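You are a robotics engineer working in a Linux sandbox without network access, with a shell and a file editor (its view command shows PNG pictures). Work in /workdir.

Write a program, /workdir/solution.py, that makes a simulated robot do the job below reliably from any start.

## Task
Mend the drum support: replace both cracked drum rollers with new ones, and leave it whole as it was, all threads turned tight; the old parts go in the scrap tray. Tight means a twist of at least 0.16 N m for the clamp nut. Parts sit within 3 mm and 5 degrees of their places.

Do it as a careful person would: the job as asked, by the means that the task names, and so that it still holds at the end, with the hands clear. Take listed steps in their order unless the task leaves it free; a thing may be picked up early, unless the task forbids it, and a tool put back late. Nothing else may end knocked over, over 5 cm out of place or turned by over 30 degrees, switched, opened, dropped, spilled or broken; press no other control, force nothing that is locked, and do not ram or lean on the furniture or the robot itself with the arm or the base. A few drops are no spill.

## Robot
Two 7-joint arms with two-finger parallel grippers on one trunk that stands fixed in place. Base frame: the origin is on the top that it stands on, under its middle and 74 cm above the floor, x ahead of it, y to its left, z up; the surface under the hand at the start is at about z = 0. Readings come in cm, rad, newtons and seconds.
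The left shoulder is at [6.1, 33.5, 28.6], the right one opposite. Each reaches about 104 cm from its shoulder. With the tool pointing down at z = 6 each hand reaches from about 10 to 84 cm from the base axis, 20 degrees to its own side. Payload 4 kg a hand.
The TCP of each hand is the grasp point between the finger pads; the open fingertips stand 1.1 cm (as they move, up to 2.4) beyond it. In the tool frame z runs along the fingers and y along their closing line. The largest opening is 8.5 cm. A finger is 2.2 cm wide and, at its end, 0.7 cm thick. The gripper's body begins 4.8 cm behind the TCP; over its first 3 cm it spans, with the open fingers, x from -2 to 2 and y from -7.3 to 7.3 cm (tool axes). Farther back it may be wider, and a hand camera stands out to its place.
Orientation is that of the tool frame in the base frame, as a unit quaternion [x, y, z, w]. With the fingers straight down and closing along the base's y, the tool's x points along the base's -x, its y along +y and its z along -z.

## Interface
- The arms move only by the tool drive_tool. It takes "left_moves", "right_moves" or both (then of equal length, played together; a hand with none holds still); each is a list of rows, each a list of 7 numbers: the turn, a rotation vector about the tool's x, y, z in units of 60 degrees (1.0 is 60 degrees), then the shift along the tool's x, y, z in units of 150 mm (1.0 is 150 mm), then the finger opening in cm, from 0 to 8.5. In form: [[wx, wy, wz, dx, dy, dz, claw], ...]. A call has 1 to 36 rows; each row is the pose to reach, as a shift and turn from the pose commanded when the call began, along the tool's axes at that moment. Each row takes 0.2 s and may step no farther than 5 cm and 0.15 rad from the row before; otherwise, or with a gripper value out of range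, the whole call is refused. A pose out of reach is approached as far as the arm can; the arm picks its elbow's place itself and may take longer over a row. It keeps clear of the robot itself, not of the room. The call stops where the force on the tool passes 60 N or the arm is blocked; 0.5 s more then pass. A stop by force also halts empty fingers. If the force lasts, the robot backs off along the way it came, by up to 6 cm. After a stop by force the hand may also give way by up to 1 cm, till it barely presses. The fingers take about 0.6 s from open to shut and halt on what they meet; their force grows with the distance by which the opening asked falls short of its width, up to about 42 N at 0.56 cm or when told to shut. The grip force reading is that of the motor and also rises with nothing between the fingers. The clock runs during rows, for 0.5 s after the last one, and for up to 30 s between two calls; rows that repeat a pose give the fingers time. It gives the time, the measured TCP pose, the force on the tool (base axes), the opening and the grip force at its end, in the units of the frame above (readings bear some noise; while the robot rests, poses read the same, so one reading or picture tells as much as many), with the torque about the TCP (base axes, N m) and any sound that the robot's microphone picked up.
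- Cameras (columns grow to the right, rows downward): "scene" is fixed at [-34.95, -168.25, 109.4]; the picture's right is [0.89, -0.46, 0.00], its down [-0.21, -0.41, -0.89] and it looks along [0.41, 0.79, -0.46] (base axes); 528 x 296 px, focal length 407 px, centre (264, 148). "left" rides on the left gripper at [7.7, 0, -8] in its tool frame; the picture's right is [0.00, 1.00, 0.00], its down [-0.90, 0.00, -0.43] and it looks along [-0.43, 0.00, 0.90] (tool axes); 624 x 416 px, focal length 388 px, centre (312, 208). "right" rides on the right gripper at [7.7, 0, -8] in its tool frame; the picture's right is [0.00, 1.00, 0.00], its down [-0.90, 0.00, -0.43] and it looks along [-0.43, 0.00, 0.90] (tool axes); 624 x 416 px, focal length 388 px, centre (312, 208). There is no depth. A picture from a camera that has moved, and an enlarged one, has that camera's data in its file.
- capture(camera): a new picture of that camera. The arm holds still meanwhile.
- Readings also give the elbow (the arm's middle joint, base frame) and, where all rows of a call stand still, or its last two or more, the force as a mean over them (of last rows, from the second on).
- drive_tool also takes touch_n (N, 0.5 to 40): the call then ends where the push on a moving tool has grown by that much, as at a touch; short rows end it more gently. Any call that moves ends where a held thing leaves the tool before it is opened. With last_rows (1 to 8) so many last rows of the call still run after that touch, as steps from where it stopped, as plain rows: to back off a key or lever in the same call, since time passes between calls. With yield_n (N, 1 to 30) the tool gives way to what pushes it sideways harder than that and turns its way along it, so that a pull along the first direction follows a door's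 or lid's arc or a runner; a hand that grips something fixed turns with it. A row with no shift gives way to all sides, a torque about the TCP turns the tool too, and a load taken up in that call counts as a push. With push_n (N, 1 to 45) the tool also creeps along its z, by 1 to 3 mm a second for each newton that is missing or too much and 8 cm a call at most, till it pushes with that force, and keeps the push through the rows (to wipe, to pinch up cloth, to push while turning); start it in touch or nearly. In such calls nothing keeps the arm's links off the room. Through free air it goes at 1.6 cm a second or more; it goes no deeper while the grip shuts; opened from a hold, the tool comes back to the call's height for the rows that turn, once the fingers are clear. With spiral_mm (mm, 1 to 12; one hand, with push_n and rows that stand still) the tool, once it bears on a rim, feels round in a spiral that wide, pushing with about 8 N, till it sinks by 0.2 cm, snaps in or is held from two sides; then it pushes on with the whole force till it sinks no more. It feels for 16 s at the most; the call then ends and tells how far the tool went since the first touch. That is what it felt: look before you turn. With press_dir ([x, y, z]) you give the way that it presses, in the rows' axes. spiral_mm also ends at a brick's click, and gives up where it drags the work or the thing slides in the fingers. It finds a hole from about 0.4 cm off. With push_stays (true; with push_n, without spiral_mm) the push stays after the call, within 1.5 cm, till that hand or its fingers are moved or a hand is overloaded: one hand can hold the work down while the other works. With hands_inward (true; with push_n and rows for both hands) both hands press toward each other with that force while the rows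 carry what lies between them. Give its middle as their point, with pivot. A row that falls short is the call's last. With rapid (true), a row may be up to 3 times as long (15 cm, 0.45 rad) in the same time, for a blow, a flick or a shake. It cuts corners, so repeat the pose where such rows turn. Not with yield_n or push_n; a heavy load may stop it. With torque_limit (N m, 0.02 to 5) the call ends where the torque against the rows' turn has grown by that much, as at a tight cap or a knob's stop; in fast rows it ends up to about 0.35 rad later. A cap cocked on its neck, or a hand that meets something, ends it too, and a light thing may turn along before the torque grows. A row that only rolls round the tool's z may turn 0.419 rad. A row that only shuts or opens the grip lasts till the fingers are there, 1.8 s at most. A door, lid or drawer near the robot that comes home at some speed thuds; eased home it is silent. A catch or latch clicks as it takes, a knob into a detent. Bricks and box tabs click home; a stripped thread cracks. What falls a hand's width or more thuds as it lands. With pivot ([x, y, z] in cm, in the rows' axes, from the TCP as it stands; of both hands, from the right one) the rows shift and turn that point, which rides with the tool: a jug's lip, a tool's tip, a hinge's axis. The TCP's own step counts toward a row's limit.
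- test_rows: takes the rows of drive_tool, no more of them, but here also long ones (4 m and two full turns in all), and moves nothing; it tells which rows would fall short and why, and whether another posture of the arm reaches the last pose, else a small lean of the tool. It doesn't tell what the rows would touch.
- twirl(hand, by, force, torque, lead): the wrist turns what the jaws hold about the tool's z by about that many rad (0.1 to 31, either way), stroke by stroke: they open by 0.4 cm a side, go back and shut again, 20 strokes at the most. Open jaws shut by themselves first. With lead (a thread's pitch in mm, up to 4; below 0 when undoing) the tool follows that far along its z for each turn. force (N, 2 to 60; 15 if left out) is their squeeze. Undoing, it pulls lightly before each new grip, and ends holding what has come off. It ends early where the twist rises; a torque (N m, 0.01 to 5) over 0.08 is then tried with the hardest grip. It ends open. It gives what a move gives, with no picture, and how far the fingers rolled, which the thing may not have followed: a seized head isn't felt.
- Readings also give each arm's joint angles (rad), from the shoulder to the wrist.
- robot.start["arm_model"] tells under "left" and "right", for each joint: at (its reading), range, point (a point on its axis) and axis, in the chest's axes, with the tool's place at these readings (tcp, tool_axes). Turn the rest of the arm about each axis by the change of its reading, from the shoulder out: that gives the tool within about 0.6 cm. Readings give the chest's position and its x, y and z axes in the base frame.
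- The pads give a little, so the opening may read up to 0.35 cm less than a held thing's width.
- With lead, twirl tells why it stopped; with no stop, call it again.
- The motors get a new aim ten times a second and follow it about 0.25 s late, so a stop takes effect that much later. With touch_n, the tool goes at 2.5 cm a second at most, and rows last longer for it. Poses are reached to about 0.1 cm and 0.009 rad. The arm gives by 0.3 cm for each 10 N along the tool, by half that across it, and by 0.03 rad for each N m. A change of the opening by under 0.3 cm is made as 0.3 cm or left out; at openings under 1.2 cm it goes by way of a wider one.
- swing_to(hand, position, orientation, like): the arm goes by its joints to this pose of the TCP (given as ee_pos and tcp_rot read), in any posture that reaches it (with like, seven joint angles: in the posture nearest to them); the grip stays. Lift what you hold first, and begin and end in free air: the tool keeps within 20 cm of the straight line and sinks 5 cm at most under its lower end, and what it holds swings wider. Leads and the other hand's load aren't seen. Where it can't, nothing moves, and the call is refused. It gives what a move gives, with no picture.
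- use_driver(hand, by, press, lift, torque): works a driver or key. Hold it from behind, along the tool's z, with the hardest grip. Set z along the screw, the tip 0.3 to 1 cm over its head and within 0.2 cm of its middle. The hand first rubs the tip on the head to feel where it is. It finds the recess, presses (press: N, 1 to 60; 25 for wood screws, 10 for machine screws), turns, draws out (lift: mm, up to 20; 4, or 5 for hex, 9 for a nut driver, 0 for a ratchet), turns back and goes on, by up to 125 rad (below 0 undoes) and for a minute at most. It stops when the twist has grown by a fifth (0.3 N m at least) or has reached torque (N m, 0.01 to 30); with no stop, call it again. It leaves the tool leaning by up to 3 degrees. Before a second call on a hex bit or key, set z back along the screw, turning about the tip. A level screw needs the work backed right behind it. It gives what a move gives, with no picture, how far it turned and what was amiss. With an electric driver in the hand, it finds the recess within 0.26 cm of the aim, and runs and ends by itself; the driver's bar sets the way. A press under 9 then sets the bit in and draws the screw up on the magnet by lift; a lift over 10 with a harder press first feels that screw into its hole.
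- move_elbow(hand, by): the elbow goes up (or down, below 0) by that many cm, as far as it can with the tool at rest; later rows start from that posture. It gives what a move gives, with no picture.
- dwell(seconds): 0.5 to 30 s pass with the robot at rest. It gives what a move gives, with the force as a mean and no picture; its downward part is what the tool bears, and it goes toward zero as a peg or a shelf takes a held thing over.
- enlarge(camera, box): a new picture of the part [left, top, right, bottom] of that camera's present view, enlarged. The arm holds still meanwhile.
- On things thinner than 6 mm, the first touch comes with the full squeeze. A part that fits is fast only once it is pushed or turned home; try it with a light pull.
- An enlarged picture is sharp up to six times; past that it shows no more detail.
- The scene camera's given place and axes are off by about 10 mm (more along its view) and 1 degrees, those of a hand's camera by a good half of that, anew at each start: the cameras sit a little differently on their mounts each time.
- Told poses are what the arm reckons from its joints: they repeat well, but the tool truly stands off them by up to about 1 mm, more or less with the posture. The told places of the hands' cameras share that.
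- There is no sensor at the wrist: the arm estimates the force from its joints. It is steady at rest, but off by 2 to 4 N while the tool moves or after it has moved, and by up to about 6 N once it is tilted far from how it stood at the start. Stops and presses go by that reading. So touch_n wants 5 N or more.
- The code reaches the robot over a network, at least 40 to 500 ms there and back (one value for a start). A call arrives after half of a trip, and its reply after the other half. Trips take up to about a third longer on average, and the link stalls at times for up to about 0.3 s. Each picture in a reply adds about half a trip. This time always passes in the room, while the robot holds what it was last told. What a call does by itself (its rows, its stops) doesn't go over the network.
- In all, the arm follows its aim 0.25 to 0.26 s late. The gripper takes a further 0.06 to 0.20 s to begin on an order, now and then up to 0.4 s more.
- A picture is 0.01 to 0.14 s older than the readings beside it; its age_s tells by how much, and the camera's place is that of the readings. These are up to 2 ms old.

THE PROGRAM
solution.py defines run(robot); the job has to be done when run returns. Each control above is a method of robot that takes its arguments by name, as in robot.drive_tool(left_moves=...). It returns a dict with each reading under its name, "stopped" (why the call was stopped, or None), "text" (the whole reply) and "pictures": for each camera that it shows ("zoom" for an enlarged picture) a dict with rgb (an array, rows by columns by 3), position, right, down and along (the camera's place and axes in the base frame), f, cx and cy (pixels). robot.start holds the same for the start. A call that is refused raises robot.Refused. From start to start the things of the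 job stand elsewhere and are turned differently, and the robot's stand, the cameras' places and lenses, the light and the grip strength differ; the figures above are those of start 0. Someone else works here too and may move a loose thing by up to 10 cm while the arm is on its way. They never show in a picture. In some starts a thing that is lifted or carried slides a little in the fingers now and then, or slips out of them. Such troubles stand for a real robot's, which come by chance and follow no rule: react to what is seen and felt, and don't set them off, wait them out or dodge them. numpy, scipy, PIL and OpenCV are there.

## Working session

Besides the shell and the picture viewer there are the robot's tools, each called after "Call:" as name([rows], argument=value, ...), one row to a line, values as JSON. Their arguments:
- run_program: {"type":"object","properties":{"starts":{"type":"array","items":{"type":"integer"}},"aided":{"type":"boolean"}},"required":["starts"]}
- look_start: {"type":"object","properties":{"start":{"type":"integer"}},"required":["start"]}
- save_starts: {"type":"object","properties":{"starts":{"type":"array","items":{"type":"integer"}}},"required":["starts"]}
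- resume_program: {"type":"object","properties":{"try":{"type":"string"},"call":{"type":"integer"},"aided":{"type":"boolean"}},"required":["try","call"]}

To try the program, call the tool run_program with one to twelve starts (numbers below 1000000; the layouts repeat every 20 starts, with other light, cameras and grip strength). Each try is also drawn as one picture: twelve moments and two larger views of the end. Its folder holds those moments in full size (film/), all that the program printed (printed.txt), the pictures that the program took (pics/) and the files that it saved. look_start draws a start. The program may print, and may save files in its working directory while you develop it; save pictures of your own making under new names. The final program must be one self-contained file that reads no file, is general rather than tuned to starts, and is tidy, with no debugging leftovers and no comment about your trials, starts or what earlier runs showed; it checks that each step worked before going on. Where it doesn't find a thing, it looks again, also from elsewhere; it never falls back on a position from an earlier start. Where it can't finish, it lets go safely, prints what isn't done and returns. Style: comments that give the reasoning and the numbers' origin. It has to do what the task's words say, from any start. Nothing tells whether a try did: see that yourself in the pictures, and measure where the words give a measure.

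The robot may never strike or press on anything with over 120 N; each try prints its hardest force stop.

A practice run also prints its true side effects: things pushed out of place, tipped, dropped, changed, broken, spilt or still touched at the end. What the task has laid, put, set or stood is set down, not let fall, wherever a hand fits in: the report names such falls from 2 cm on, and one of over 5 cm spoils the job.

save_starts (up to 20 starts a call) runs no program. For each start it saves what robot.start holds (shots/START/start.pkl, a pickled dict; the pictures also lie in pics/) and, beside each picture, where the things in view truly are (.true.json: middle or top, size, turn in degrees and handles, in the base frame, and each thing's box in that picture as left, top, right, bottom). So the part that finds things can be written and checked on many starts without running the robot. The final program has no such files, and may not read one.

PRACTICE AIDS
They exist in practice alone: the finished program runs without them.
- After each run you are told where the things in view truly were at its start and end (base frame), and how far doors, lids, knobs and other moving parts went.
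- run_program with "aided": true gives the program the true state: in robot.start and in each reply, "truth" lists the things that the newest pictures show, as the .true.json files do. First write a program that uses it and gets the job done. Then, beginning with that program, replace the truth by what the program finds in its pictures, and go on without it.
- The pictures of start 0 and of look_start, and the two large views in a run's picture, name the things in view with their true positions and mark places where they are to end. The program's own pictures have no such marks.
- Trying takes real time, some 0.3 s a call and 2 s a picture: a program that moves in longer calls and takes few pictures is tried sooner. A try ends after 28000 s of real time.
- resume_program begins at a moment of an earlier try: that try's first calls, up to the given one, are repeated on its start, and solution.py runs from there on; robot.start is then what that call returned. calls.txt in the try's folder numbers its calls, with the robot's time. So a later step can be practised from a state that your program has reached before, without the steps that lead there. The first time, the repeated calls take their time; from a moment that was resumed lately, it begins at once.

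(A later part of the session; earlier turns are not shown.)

```bash
cd /workdir; ls; wc -l src/*.py; cat src/a_head.py src/b_see.py
```

```text
__pycache__
a.txt
b.txt
cal0.pkl
cut.sh
exp6.pkl
exp7.pkl
last.py
lg.sh
lib0.py
lib1.py
lst.py
main.py
mk.sh
mki.sh
mkx.sh
mont.py
obs0.pkl
off.py
pics
runs
scan.py
shots
showlog.py
solution.py
src
src_012
start0
sv.py
t1.py
t10.py
t11.py
t12.py
t13.py
t14.py
t15.py
t2.py
t3.py
t4.py
t5.py
t6.py
t7.py
t8.py
t9.py
tile.py
v
x1.py
x2.py
x3.py
x4.py
x5.py
  145 src/a_head.py
  232 src/b_see.py
  184 src/c_arm.py
  141 src/d_room.py
  680 src/e_job.py
   30 src/y_state.py
   74 src/z_dev.py
   25 src/z_inject.py
 1511 total
"""Replace both rollers of the drum support.

Each axle carries, from the top: clamp nut, tie bar, spacer, roller, thrust washer.  The nuts,
the bar and the spacers are laid on bare spots of the table, the cracked rollers go into the
scrap tray, and the stack is built up again on the new rollers.  The washers stay where they are.

Lengths are in cm and angles in degrees.  Heights count from the table.  The support's own frame
has u along the bar (to the robot's left) and n across it (away from the robot).  Only the shapes
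of the parts and of the hand are built in; every place comes from the pictures and from touch.
"""
import itertools
from contextlib import suppress
from dataclasses import dataclass, replace

import cv2
import numpy as np
from scipy import ndimage
from scipy.optimize import least_squares
from scipy.spatial.transform import Rotation

UP = np.array([0.0, 0.0, 1.0])
CIRCLE = np.array([(np.cos(a), np.sin(a), 0.0) for a in np.arange(64) * np.pi / 32])

# The support's dimensions.
AXLE_U = (-10.0, 10.0)
TIP_Z = 11.05           # top of the M8 studs
PITCH = 1.25            # mm, M8
THREAD_START = 9.9      # a loose nut's foot rests here, 6.4 turns above the bar
PLATE_Z = 2.3
PLATE = [(-15, -4.5), (15, -4.5), (15, 4.5), (4, 9.4), (-4, 9.4), (-15, 4.5)]
BATTENS = [[(s * 11.5, -7.1), (s * 15, -7.1), (s * 15, 7.1), (s * 11.5, 7.1)] for s in (-1, 1)]
PULLEY_N, PULLEY_RADIUS, PULLEY_Z = 6.2, 2.2, 6.0
BAR_LENGTH = 23.2
TRAY_SIZE = (19.0, 13.0, 3.0)
TRAY_FLOOR = 0.4
LEAFLET_SLOPE, LEAFLET_Z = 2.0, 26.5    # it leans back behind the support

# The robot's dimensions.
CAMERA_AT = np.array([7.7, 0.0, -8.05])
CAMERA_AXES = np.array([[0, 1, 0], [-0.9027, 0, -0.4302], [-0.4302, 0, 0.9027]]).T
FOCAL, PICTURE = 388.0, np.array([624.0, 416.0])
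SHOULDERS = np.array([(6.1, -33.5, 28.6), (6.1, 33.5, 28.6)])     # each on a column
WRIST = 31.0            # from the wrist's centre to the TCP
TURNS = (10, 330)       # the last joint's range, a little short of its end stops
REACH = (27.6, 72.4)    # shoulder to wrist, a little short of the folded and the stretched arm

TRAVEL_Z = 16.0         # a held part hangs 2.8 below the TCP, 4.6 after a slide: above the studs
SURVEY_Z = 34.0         # the fingers clear the leaflet
TOUCH = 6.0             # N; the force reading wanders by up to 4 N while the arm moves
TIGHT = 0.3             # N m; about twice the 0.16 asked for, as the reading is rough
CLEAR = 0.7             # edges of a part score 0.8 or more, wood grain 0.3
BAR_OFFSET = 3.0        # gripped this far off its middle, one hole lies right under the camera


@dataclass(frozen=True)
class Kind:
    """The shape and looks of a part, and how it is gripped."""
    name: str
    radius: float       # half of the width between the fingers
    height: float
    seat: float         # height of its foot on the axle
    grip: float         # TCP above its foot: the fingertips then end just above the foot
    opening: float      # of the fingers on the way to it
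    side: str           # the colour of its side
    bands: tuple        # (inner radius, outer radius, colour, present) as seen from above
    rims: tuple         # its sharp circles: (radius, depth below its top, whether all of it shows)


NUT = Kind("clamp nut", 1.28, 1.6, 9.1, 2.7, 4.6, "black",
           ((0.6, 1.15, "black", True), (1.8, 2.3, "black", False)),
           ((0.425, 0, True), (1.28, 0, True), (1.28, 1.6, False)))
SPACER = Kind("spacer", 1.1, 1.4, 6.8, 2.65, 4.4, "pale",
              ((0.7, 1.05, "pale", True), (1.7, 2.2, "pale", False)),
              ((0.65, 0, True), (1.1, 0, True), (1.1, 1.4, False)))
ROLLER_RIMS = ((0.66, 0, True), (1.2, 0, True), (1.95, 0.3, True))
NEW_ROLLER = Kind("new roller", 2.87, 3.0, 3.8, 2.8, 8.5, "black",
                  ((0.8, 1.7, "blue", True), (2.2, 2.7, "black", True)), ROLLER_RIMS)
OLD_ROLLER = Kind("cracked roller", 2.87, 3.0, 3.8, 2.8, 8.5, "brown",
                  ((0.8, 1.7, "amber", True), (2.2, 2.7, "amber", False)), ROLLER_RIMS)
BAR = Kind("tie bar", 1.3, 0.9, 8.2, 2.55, 4.6, "orange", (), ((0.5, 0, True),))
# A stud with its nut on: the flat tip, where it leaves the nut, and the nut's top.
STUD_RIMS = ((0.32, 0, True), (0.4, 0.35, False), (1.25, 0.35, True))


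class Trouble(Exception):
    """A step did not work out."""


class Stuck(Trouble):
    """A hand fell short of where it was sent."""


class Slipped(Trouble):
    """The part is not between the fingers any more."""


def norm(vector):
    return float(np.linalg.norm(vector))


def level_vector(heading):
    return np.array([np.cos(np.radians(heading)), np.sin(np.radians(heading)), 0.0])


def heading_of(vector):
    return float(np.degrees(np.arctan2(vector[1], vector[0])))


def at_height(point, z):
    return np.array([point[0], point[1], z], float)


def nearest_turn(angle, wish, period=360.0):
    """The angle, give or take whole periods, that lies nearest to the wish."""
    return wish + (angle - wish + period / 2) % period - period / 2


def tool_axes(yaw, lean=0.0):
    """Fingers down; the camera looks along the heading `yaw`, and `lean` raises it."""
    return Rotation.from_euler("ZY", [yaw, 180 + lean], degrees=True).as_matrix()


def level_grid(centre, span, step):
    """Points on a level square about the centre."""
    ticks = np.arange(-round(span / step), round(span / step) + 1) * step
    x, y = np.meshgrid(ticks, ticks, indexing="ij")
    return np.stack([x, y, np.zeros_like(x)], -1) + centre


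def hand_boxes(opening):
    """The hand as boxes (low corner, high corner) in the tool's frame; the fingers come first."""
    half = opening / 2
    tip = np.interp(opening, [2.6, 4.5, 5.8, 8.5], [2.4, 2.2, 1.97, 1.1])
    side = max(half + 3.2, 6.3)
    return np.array([
        [(-1.1, half, tip - 4), (1.1, half + 1.1, tip)],
        [(-1.1, -half - 1.1, tip - 4), (1.1, -half, tip)],
        [(-1.8, half, -9.5), (1.8, side, tip - 3.8)],           # linkages
        [(-1.8, -side, -9.5), (1.8, -half, tip - 3.8)],
        [(-2, -4, -10), (2, 4, -4.8)],                          # palm
        [(-5.7, -1.7, -12.5), (10.3, 1.7, -8)],                 # camera and its mount
        [(3, -4.7, -17), (8, 4.7, -14)],                        # housing at the wrist
        [(-3.8, -3.8, -WRIST), (3.8, 3.8, -10)]])


# ------------------------------------------------------------------------------------------ seeing

class View:
    """A picture from a hand's camera.  It follows that arm's calibration as that improves."""

    def __init__(self, arm, picture):
        self.arm = arm
        self.tcp = arm.told_position
        # The camera's axes are told with more digits than the tool's.
        told = np.stack([picture["right"], picture["down"], picture["along"]], 1)
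        self.tool = told @ CAMERA_AXES.T
        self.focal, self.centre = picture["f"], np.array([picture["cx"], picture["cy"]])
        self.rgb = cv2.GaussianBlur(np.asarray(picture["rgb"], np.float32), (0, 0), 0.8)
        self.fingers = hand_boxes(arm.width)[:4]
        self.load = arm.load_boxes()
        self.masks = self.classify()

    def classify(self):
        """Colour masks.  Log ratios don't depend on the light's strength, and comparing with
        the table's wood takes out the camera's colour cast."""
        red, green, blue = np.moveaxis(np.log(self.rgb + 4), -1, 0)
        tone = np.stack([red - green, green - blue, (red + green + blue) / 3], -1)
        woody = np.all((tone > (0.0, 0.2, 4.2)) & (tone < (0.42, 0.62, 6)), -1)
        if woody.mean() > 0.25 and self.focal < 1.2 * FOCAL:
            # Paper in warm light can pass for pale wood, so the warmer pixels count.
            woody &= red - blue > np.percentile((red - blue)[woody], 85) - 0.25
            self.arm.wood = np.median(tone[woody], 0)
        redder, yellower, lighter = np.moveaxis(tone - self.arm.wood, -1, 0)
        warmer = redder + yellower
        # Glare adds white, which leaves this hue alone: 0.08 the tray, 0.32 the bar, 0.52 old hubs.
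        hue = (self.rgb[..., 1] - self.rgb[..., 2]) / np.maximum(np.ptp(self.rgb, axis=-1), 1)
        return {
            "wood": (abs(redder) < 0.17) & (abs(yellower) < 0.2) & (warmer > -0.22)
            & (lighter > -0.8),
            "pale": (warmer < -0.22) & (warmer > -1.0) & (lighter > -0.3),
            "black": (warmer < -0.1) & (lighter < -0.6) | (lighter < -1.8),
            "brown": (warmer > -0.15) & (lighter < -0.5),
            "blue": blue - red > 0.45,
            "brass": yellower > 0.12,
            "amber": (redder > 0.08) & (warmer > 0.3) & (hue > 0.36),
            "orange": (redder > 0.2) & (hue > 0.18) & (hue < 0.44) & (lighter > -1.8),
            "red": (redder > 0.35) & (hue < 0.18)}

    def local(self, points):
        return (points - self.tcp + self.arm.table * UP) @ self.tool

    def eye(self):
        return self.tcp - self.arm.table * UP + self.tool @ (CAMERA_AT + self.arm.mount[:3])

    def pixels(self, points, mount=None):
        mount = self.arm.mount if mount is None else mount
        rays = camera_rays(self.local(points), mount)
        return rays[..., :2] / np.maximum(rays[..., 2:], 0.1) * self.focal + self.centre

    def sample(self, image, points):
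        pixels = (self.pixels(points) - 0.5).astype(np.float32)
        rows = pixels.reshape(-1, pixels.shape[-2], 2)
        values = cv2.remap(image, rows, None, cv2.INTER_LINEAR, borderMode=cv2.BORDER_REPLICATE)
        return values.reshape(*points.shape[:-1], *image.shape[2:])

    def shows(self, points, past_load=True):
        """Which points lie in the picture and aren't behind a finger or the held part."""
        pixels = self.pixels(points)
        seen = np.all((pixels > 1) & (pixels < np.array(self.rgb.shape[1::-1]) - 1), -1)
        eye = CAMERA_AT + self.arm.mount[:3]
        rays = self.local(points) - eye + 1e-9
        for low, high in [*self.fingers, *(self.load if past_load else [])]:
            a, b = (low - 0.15 - eye) / rays, (high + 0.15 - eye) / rays
            seen &= np.minimum(a, b).max(-1) > np.minimum(np.maximum(a, b).min(-1), 1)
        return seen

    def colour(self, name, points):
        return self.sample(self.masks[name].astype(np.float32), points) > 0.5


def camera_rays(local, mount):
    """From the tool's frame to the camera's; `mount` is the shift and turn of its mounting."""
    return (local - CAMERA_AT - mount[:3]) @ CAMERA_AXES @ Rotation.from_rotvec(mount[3:]).as_matrix()


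def find_round(view, kind, around, span):
    """Where the colours of a round part show, standing at the height of `around`; best first."""
    step = 0.15
    middle = (kind.height - 0.7) * UP       # its sides and hollows show too, below its top
    margin = kind.bands[-1][1] + step
    grid = level_grid(around + middle, span + margin, step)
    seen = view.shows(grid).astype(np.float32)
    radii = np.linalg.norm(level_grid(np.zeros(3), margin, step), axis=-1)
    score = np.ones(seen.shape)
    for inner, outer, colour, present in kind.bands:
        band = ((radii >= inner) & (radii <= outer)).astype(np.float32)
        band /= band.sum()
        agrees = (view.colour(colour, grid) == present) * seen
        # Up to a quarter of a band may be hidden at no cost.
        score *= cv2.filter2D(agrees, -1, band) / np.maximum(cv2.filter2D(seen, -1, band), 0.75)
    score = ndimage.gaussian_filter(score, 1.0)
    peaks = (score > 0.55) & (score == ndimage.maximum_filter(score, int(3 * kind.radius / step)))
    peaks &= np.linalg.norm((grid - around)[..., :2], axis=-1) < span
    return list(grid[peaks][np.argsort(-score[peaks])] - middle)


def fit_rims(view, top, rims, span=0.75):
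    """Shift a set of level circles till they lie on the picture's edges.

    Returns the middle of the top and how clear the edges are.  The contrast is averaged over
    sectors and its root is taken, so an edge that goes all round beats a strong piece of one."""
    outward = CIRCLE.reshape(-1, 4, 3)
    toward_eye = at_height(view.eye() - top, 0) / norm(view.eye() - top)
    points, normals = [], []
    for radius, depth, whole in rims:
        circle = outward * radius - depth * UP
        usable = view.shows(top + circle, past_load=False).all(-1)
        if not whole:       # of a foot, only the side toward the camera shows
            usable &= (outward @ toward_eye).min(-1) > 0.1
        points.append(circle[usable])
        normals.append(outward[usable])
    points, normals = np.concatenate(points), np.concatenate(normals)
    if len(points) < 8:
        return top, 0.0
    image = np.sqrt(view.rgb)
    for reach, step, gap in ((span, 0.05, 0.06), (0.07, 0.007, 0.03)):
        centres = level_grid(top, reach, step).reshape(-1, 1, 3)
        inside, outside = (view.sample(image, centres + (points + side * normals).reshape(-1, 3))
                           for side in (-gap, gap))
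        contrast = (inside - outside).reshape(len(centres), -1, 4, 3).mean(2)
        score = np.sqrt(np.sqrt((contrast ** 2).mean(-1))).mean(-1)
        top = centres[score.argmax(), 0]
    return top, float(score.max())


def fit_outline(views, kind, guess):
    """Match a round part's outline in several views, standing or lying on its side.

    Returns a score, the part's middle, and the tilt and heading of its axis.  The score is the
    share of the colours' variance about the outline that lies between its inside and outside."""
    length = min(kind.height, 2.3)      # a roller's tyre is narrower than its hub
    poses = [(0, 0), *((90, heading) for heading in range(0, 180, 10))]
    centres = guess + 0.15 * (np.indices((7, 7, 9)).reshape(3, -1).T - (3, 3, 5))
    scales = np.array([0.7, 0.88, 1.12, 1.4])[:, None, None]
    scores, clarities = np.zeros((len(poses), len(centres))), []
    for view in views:
        own = view.masks[kind.side] | view.masks[kind.bands[0][2]]
        warmth = view.rgb[..., 0] - view.rgb[..., 2]
        image = np.stack([view.rgb.mean(-1), 3 * warmth, 120 * own], -1).astype(np.float32)
        ways = Rotation.align_vectors([view.eye() - guess], [UP])[0].apply(CIRCLE[::2])
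        for score, (tilt, heading) in zip(scores, poses):
            # In each direction, the outline is the nearest of the lines that touch the cylinder.
            along = np.minimum(abs(ways @ (level_vector(heading) if tilt else UP)), 1)
            touching = 0.97 * kind.radius * np.sqrt(1 - along ** 2) + length / 2 * along
            outline = ways * (touching / np.maximum(ways @ ways.T, 1e-3)).min(1)[:, None]
            values = view.sample(image, centres[:, None, None] + scales * outline)
            step = (values[:, :2].mean((1, 2)) - values[:, 2:].mean((1, 2))) / 2
            score += (step ** 2).sum(-1) / (values.var((1, 2)).sum(-1) + 1) / len(views)
        clarities.append(fit_rims(view, guess + kind.height / 2 * UP, kind.rims, 0.6)[1])
    # An old tyre is as brown as the table, but the rims of a standing part tell too.
    scores[0] += max(0, np.median(clarities) - 0.25 - scores[0].max())
    pose, centre = np.unravel_index(scores.argmax(), scores.shape)
    return float(scores.max()), centres[centre], *poses[pose]


def find_slab(views, colour, size, around, span):
    """Match a block of one colour that lies at the height of `around`.

    Returns its middle, the heading of its length and the share of it that shows the colour.
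    Only within the true outline do both the foot's plane and the top's plane show that colour."""
    step = 0.25
    length, width, height = size
    grid = level_grid(around, span + length / 2, step)
    votes = np.zeros(grid.shape[:2], np.float32)
    for view in views:
        top = grid + height * UP
        matches = view.colour(colour, grid) & view.colour(colour, top)
        votes += (view.shows(grid) & view.shows(top)) * np.where(matches, 1, -1)
    votes = np.sign(votes)
    patch = level_grid(np.zeros(3), np.hypot(length, width) / 2, step)
    best = (-np.inf, around, 0.0)
    for heading in np.arange(0, 180, 2.0):
        block = ((abs(patch @ level_vector(heading)) < length / 2)
                 & (abs(patch @ level_vector(heading + 90)) < width / 2)).astype(np.float32)
        score = cv2.filter2D(votes, -1, block / block.sum(), borderType=cv2.BORDER_CONSTANT)
        if score.max() > best[0]:
            best = (score.max(), grid.reshape(-1, 3)[score.argmax()], heading)
    return best[1], best[2], float(best[0])


def find_marks(view, kind, around, span):
    """Points on the rays to what may be a round part's middle, or to the ends of the bar."""
    if kind is not BAR:
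        tipped = replace(kind, bands=((0, 0.45 * kind.radius, kind.side, True),
                                      (1.45 * kind.radius, 1.8 * kind.radius, kind.side, False)))
        flat = find_round(view, kind, around, span)
        others = [a for a in find_round(view, tipped, around, span)
                  if all(norm(a - b) > kind.radius for b in flat)]
        return [at + (kind.height - 0.7) * UP for at in flat + others]
    grid = level_grid(around, span + BAR_LENGTH / 2, 0.2)
    labels, _ = ndimage.label(view.colour(kind.side, grid) & view.shows(grid))
    marks = []
    for label in np.flatnonzero(np.bincount(labels.ravel())[1:] > 300) + 1:     # a fifth of the bar
        points = grid[labels == label]
        along = points @ np.linalg.eigh(np.cov(points.T))[1][:, -1]
        marks += [points[along < along.min() + 0.8].mean(0), points[along > along.max() - 0.8].mean(0)]
    return marks


def cross_rays(views, kind, around, span):
    """Where the rays to those marks cross, at any height; the best supported places first."""
    rays = np.array([(view.eye(), mark) for view in views
                     for mark in find_marks(view, kind, around, span)]).reshape(-1, 2, 3)
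    eyes, slopes = rays[:, 0], rays[:, 1] - rays[:, 0]
    crossings = []
    for z in np.arange(0.25, TIP_Z + 2, 0.25):
        points = eyes + slopes * ((z - eyes[:, 2]) / slopes[:, 2])[:, None]
        near = np.exp(-((points[:, None] - points) ** 2).sum(-1) / 0.8 ** 2)
        crossings += zip(near.sum(1), near @ points / near.sum(1)[:, None])
    places = []
    for votes, point in sorted(crossings, key=lambda crossing: -crossing[0]):
        if votes > 1.6 and all(norm((point - place)[:2]) > 2 for place in places):
            places.append(point)
    return places


def find_studs(view):
    """The support shows as two black nuts one axle distance apart with the orange bar between."""
    nuts = find_round(view, NUT, at_height(view.tcp, NUT.seat), 45)
    for a, b in itertools.combinations(nuts, 2):
        between = a + np.linspace(0.15, 0.85, 30)[:, None] * (b - a)
        if (abs(norm(b - a) - (AXLE_U[1] - AXLE_U[0])) < 1.5
                and view.colour("orange", between).mean() > 0.7):
            return at_height(a, TIP_Z), at_height(b, TIP_Z)
    return None
```

```bash
cd /workdir; cat src/c_arm.py src/d_room.py
```

```text
# ------------------------------------------------------------------------------------------ moving

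class Arm:
    """One arm with its camera.  Yaw is kept unwrapped, since the last joint has end stops."""

    def __init__(self, robot, side):
        self.robot, self.side = robot, side
        self.sign = 1 if side == "left" else -1
        self.shoulder = SHOULDERS[int(side == "left")]
        self.mount = np.zeros(6)        # error of the camera's told place and axes
        self.table = 0.0                # the table's height as this arm reckons it
        self.studs = None               # the studs' tips as this arm reckons them
        self.wood = np.array([0.2, 0.42, 5.0])      # tone of the table, till a picture tells it
        self.part, self.hold = None, None           # what it holds; its middle in the tool's frame
        self.level = 0.0                            # the lean at which the held part is level
        self.spin = 0.0                             # from the hand's yaw to that part's heading
        self.opening, self.lean = 8.5, 0.0
        self.reply = robot.start
        self.adopt_pose()

    @property
    def told_position(self):
        return np.array(self.reply[self.side + "_ee_pos"], float)

    @property
    def position(self):
        return self.told_position - self.table * UP

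    @property
    def axes(self):
        return Rotation.from_quat(self.reply[self.side + "_tcp_rot"]).as_matrix()

    @property
    def width(self):
        return self.reply[self.side + "_width"]

    @property
    def joints(self):
        return self.reply[self.side + "_joint angles"]

    @property
    def twisted(self):
        """The arm picks its own posture.  With the upper arm rolled this far it can flip over
        on a later move, and the first joint then runs into its end stop."""
        return abs(self.joints[2]) > 1.1

    @property
    def flipped(self):
        return self.twisted and self.joints[1] < 0

    def yaw_at(self, point, turn):
        """The yaw with the last joint `turn` away from one end stop."""
        return heading_of(point - self.shoulder) + self.sign * turn

    def turn_at(self, point, yaw):
        return self.sign * (yaw - self.yaw_at(point, 0)) % 360

    def adopt_pose(self):
        """Take the measured pose as the commanded one, as the robot does after a stop."""
        self.aim, self.aim_axes = self.position, self.axes
        roll = np.degrees(self.joints[6])
        self.yaw = nearest_turn(heading_of(self.axes[:, 1]) - 90, self.yaw_at(self.aim, 170 - roll))

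    def strain(self, tcp, yaw=0.0, lean=0.0):
        """0 in mid reach and 1 at its ends, on the way between this pose and the travel height."""
        wrists = [at_height(tcp, z) - WRIST * tool_axes(yaw, lean)[:, 2]
                  for z in (tcp[2], max(tcp[2], TRAVEL_Z))]
        return max(abs(2 * norm(w - self.shoulder) - sum(REACH)) for w in wrists) / np.ptp(REACH)

    def load_boxes(self):
        if self.part is None:
            return []
        kind = self.part.kind
        half = np.array([BAR_LENGTH / 2 if kind is BAR else kind.radius, kind.radius, kind.height / 2])
        return [(self.hold - half, self.hold + half)]

    def look(self, at=None, radius=0.0):
        """A picture; with `at`, enlarged (four times at most) to this radius about that point."""
        if at is not None:
            ray = camera_rays((at - self.position) @ self.axes, self.mount)
            half = PICTURE / 2 * np.clip(FOCAL * radius / ray[2] / (PICTURE[1] / 2), 0.25, 1)
            middle = np.clip(PICTURE / 2 + FOCAL * ray[:2] / ray[2], half, PICTURE - half)
            box = [int(round(edge)) for edge in (*(middle - half), *(middle + half))]
            if half[1] < 0.4 * PICTURE[1]:
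                return View(self, self.robot.enlarge(camera=self.side, box=box)["pictures"]["zoom"])
        return View(self, self.robot.capture(camera=self.side)["pictures"][self.side])

    def drive(self, target, yaw=None, lean=None, step=4.0, rest=0, **options):
        """A straight move.  Returns why it was stopped, or None."""
        yaw, lean = self.yaw if yaw is None else yaw, self.lean if lean is None else lean
        start, angles = self.aim, np.array([self.yaw, self.lean])
        turn = np.array([yaw, lean]) - angles
        askew = Rotation.from_matrix(self.aim_axes @ tool_axes(*angles).T).as_rotvec()
        # A row may turn by 0.15 rad (8.6 degrees).
        count = 1 + int(max(norm(target - start) / step, (norm(turn) + np.degrees(norm(askew))) / 8))
        poses = [(start + t * (target - start),
                  Rotation.from_rotvec((1 - t) * askew).as_matrix() @ tool_axes(*(angles + t * turn)))
                 for t in [*np.arange(1, count + 1) / count, *[1.0] * rest]]
        most = 20 if norm(turn) > 160 else 36       # rows in a call, which turns under half a turn
        stopped = None
        while poses and not stopped:
            stopped, poses = self.play(poses[:most], **options), poses[most:]
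        self.yaw, self.lean = yaw, lean
        if stopped or "push_n" in options or not self.arrived():
            self.adopt_pose()
        return stopped

    def play(self, poses, **options):
        """One call through these (position, axes).  Returns why it was stopped, or None."""
        rows = [[*Rotation.from_matrix(self.aim_axes.T @ axes).as_rotvec() / np.radians(60),
                 *self.aim_axes.T @ (point - self.aim) / 15, self.opening] for point, axes in poses]
        self.reply = self.robot.drive_tool(**{self.side + "_moves": np.array(rows).tolist()}, **options)
        self.aim, self.aim_axes = poses[-1]
        # The pads give by up to 0.35; a narrower reading means that the part is gone.
        if self.part and self.width < 2 * self.part.kind.radius - 0.6:
            name, self.part = self.part.kind.name, None
            self.adopt_pose()
            raise Slipped(f"the {name} slipped out of the fingers")
        return self.reply["stopped"]

    def arrived(self):
        """Whether the tool stands where it was sent, give or take the joints' friction."""
        askew = Rotation.from_matrix(self.axes @ self.aim_axes.T).magnitude()
        return norm(self.position - self.aim) < 0.25 and askew < 0.02

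    def go(self, target, yaw=None, lean=None):
        """A move through free air, checked.  Falling short isn't told as a stop."""
        yaw, lean = self.yaw if yaw is None else yaw, self.lean if lean is None else lean
        for _ in range(3):
            stopped = self.drive(target, yaw, lean)
            if not stopped and norm(self.position - target) < 0.25 and abs(self.yaw - yaw) < 1.5:
                return
        raise Stuck(f"the {self.side} hand did not get to {np.round(target, 1)}")

    def rise(self):
        """Straight up to the travel height; gently at first, as a part may be on its axle."""
        if self.aim[2] < TRAVEL_Z - 0.3:
            self.drive(at_height(self.aim, TRAVEL_Z), step=1.0)

    def raise_elbow(self):
        self.reply = self.robot.move_elbow(hand=self.side, by=30)
        if not self.arrived():
            self.adopt_pose()

    def untwist(self):
        """With the upper arm upright, the first and the third joint can turn against each other
        while the hand stays where it is."""
        plain = list(self.joints)
        plain[0], plain[2] = -self.sign * np.radians(heading_of(self.aim - self.shoulder)), 0.0
        with suppress(self.robot.Refused):
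            self.reply = self.robot.swing_to(
                hand=self.side, position=self.told_position.tolist(),
                orientation=self.reply[self.side + "_tcp_rot"], like=plain)
            self.adopt_pose()

    def feel(self, target):
        """Move slowly toward the target.  Returns whether something was met on the way.
        The force reading wanders, so a touch counts only when it comes again at the same place."""
        yaw, last = self.yaw, None
        for _ in range(8):
            if not self.drive(target, yaw, step=0.35, touch_n=TOUCH):
                return False
            if last is not None and abs(self.position[2] - last) < 0.12:
                break
            last = self.position[2]
        return True

    def set_fingers(self, opening):
        self.opening = min(opening, 8.5)
        self.drive(self.aim, rest=2)

    def release(self):
        """Open just enough to be clear of the part."""
        self.part = None
        self.set_fingers(self.width + 1.4)

    def twirl(self, **options):
        """Returns why the turning stopped, or an empty text."""
        self.reply = self.robot.twirl(hand=self.side, **options)
        self.opening = min(self.width, 8.5)
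        self.adopt_pose()
        return self.reply["stopped"] or ""


# --------------------------------------------------------------------------------------- the table

@dataclass(eq=False)
class Part:
    kind: Kind
    axle: int           # where it belongs: 0 right, 1 left, None for the bar
    at: np.ndarray      # middle of its foot, were it level
    fitted: bool        # whether it is on the support
    heading: float = 0.0    # of the bar's left end, or of the axis of a part that lies on its side
    tilt: float = 0.0       # how far it is tipped that way

    @property
    def flat(self):
        """Whether it lies flat on the table."""
        return not self.tilt and self.at[2] < 1


def disc(middle, radius):
    points = level_grid(middle, radius, 0.4)
    return points[np.linalg.norm(points - middle, axis=-1) <= radius + 0.1]


def block(middle, heading, length, width, rim=None):
    """Points on a level rectangle; with `rim`, only on a border of that width."""
    along, across = np.meshgrid(np.linspace(-0.5, 0.5, int(length / 0.4) + 1) * length,
                                np.linspace(-0.5, 0.5, int(width / 0.4) + 1) * width)
    keep = np.minimum(length / 2 - abs(along), width / 2 - abs(across)) <= (rim or width)
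    return (middle + along[keep][:, None] * level_vector(heading)
            + across[keep][:, None] * level_vector(heading + 90))


class Table:
    """What stands on the table, mapped in the support's frame."""
    STEP = 0.5

    def __init__(self, studs):
        self.origin = at_height(np.mean(studs, 0), 0)
        self.n = level_vector(nearest_turn(heading_of(studs[1] - studs[0]) + 90,
                                           heading_of(self.origin), 180))
        self.u = np.cross(UP, self.n)
        self.us, self.ns = np.meshgrid(np.arange(-60, 70, self.STEP),
                                       np.arange(-45, 40, self.STEP), indexing="ij")
        self.cells = self.point(self.us[..., None], self.ns[..., None])
        self.bare = np.zeros(self.us.shape, bool)
        self.leaflet = np.zeros(self.us.shape)      # its height over each cell
        self.tray, self.tray_heading = None, 0.0
        self.parts = []

    def point(self, u, n, z=0.0):
        return self.origin + u * self.u + n * self.n + z * UP

    def place(self, point):
        return (point - self.origin) @ self.u, (point - self.origin) @ self.n

    def cell(self, point):
        u, n = self.place(point)
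        index = np.round([(u - self.us[0, 0]) / self.STEP, (n - self.ns[0, 0]) / self.STEP])
        return tuple(np.clip(index.astype(int).T, 0, np.array(self.us.shape) - 1).T)

    def within(self, polygon):
        corners = np.array(self.cell(np.array([self.point(*corner) for corner in polygon])))
        mask = np.zeros(self.us.shape, np.uint8)
        return cv2.fillConvexPoly(mask, corners[::-1].T.astype(np.int32), 1) > 0

    def in_tray(self, point):
        return all(abs((point - self.tray) @ level_vector(self.tray_heading + turn)) < size / 2 - 1.5
                   for turn, size in zip((0, 90), TRAY_SIZE))

    def twin_at(self, part, point):
        """Whether the other part of this kind is known to be at that point."""
        return any(norm((point - other.at)[:2]) < 1.6 * part.kind.radius for other in self.parts
                   if other.kind is part.kind and other is not part)

    def floor(self, point):
        """The height of what a part would lie on here."""
        if self.within(PLATE)[self.cell(point)]:
            return PLATE_Z
        return TRAY_FLOOR if self.in_tray(point) else 0.0

    def map_out(self, views):
        """A cell is bare if any view shows wood there.  Behind the support, a large patch that
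        is never wood and mostly paper is the leaflet, which rises from its front edge."""
        wood, pale = (np.any([v.shows(self.cells) & v.colour(name, self.cells) for v in views], 0)
                      for name in ("wood", "pale"))
        support = np.any([self.within(outline) for outline in (PLATE, *BATTENS)], 0)
        self.bare = ndimage.binary_closing(wood & ~support)
        paper = ndimage.binary_opening(pale & ~wood & (self.ns > 11), iterations=2)
        labels, count = ndimage.label(paper)
        self.leaflet[:] = 0
        for label in range(1, count + 1):
            outline = np.argwhere(labels == label)[:, ::-1].astype(np.int32)
            if len(outline) * self.STEP ** 2 > 40:
                hull = cv2.fillConvexPoly(np.zeros(paper.shape, np.uint8), cv2.convexHull(outline), 1)
                slope = hull * (np.cumsum(hull, 1) + 1) * self.STEP * LEAFLET_SLOPE
                self.leaflet = np.maximum(self.leaflet, np.minimum(slope, LEAFLET_Z))

    def obstacles(self, but=None):
        """Points on the tops of everything that a hand could meet."""
        raised = self.leaflet > 0
        things = [self.cells[raised] + self.leaflet[raised][:, None] * UP,
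                  self.cells[self.within(PLATE)] + PLATE_Z * UP,
                  *(self.cells[self.within(batten)] + (PLATE_Z - 0.3) * UP for batten in BATTENS),
                  disc(self.point(0, PULLEY_N, PULLEY_Z), PULLEY_RADIUS),
                  *(disc(self.point(u, 0, z), 0.6) for u in AXLE_U for z in np.arange(3, 11.5)),
                  block(at_height(self.tray, TRAY_SIZE[2]), self.tray_heading, *TRAY_SIZE[:2], rim=0.45),
                  *(disc(at_height(shoulder, z), 5.0)[::3]
                    for shoulder in SHOULDERS for z in np.arange(2, 44, 3))]
        for part in self.parts:
            if part is not but:
                top = part.at + part.kind.height * UP
                things.append(block(top, part.heading, BAR_LENGTH, 2 * BAR.radius)
                              if part.kind is BAR else disc(top, part.kind.radius))
        return np.concatenate(things)

    def free_spot(self, part, wish, strain):
        """The bare spot nearest to the wish, among those where `strain(spot)` is low."""
        free = self.bare.copy()
        free[self.cell(self.obstacles(but=part))] = False
        for shoulder in SHOULDERS:      # the robot keeps its hands 12 cm from the columns
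            free &= np.linalg.norm((self.cells - shoulder)[..., :2], axis=-1) > 12
        room = ndimage.distance_transform_edt(np.pad(free, 1))[1:-1, 1:-1] * self.STEP
        if part.kind is BAR:        # it is laid down parallel to u
            room = ndimage.minimum_filter1d(room, int(BAR_LENGTH / self.STEP), 0)
        # Room for the open fingers, and to spare if the table has it; in front of the support,
        # or else beside it.
        for spare, most_strain, most_n in ((4.5, 0.8, 0), (2.5, 0.8, 0), (1.5, 0.95, 7)):
            spots = self.cells[(room > part.kind.opening / 2 + spare) & (self.ns < most_n)][::3]
            for spot in spots[np.argsort(np.linalg.norm(spots - wish, axis=1))]:
                if strain(spot) < most_strain:
                    return spot
        raise Trouble(f"there is no free spot for the {part.kind.name}")


def clearance(points, tcp, yaw, lean, opening):
    """How near the hand in this pose comes to any of the points."""
    local = ((points - tcp) @ tool_axes(yaw, lean))[:, None]
    low, high = hand_boxes(opening).transpose(1, 0, 2)
    outside = np.maximum(np.maximum(low - local, local - high), 0)
    return float(np.sqrt((outside ** 2).sum(-1).min(initial=100.0)))
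```

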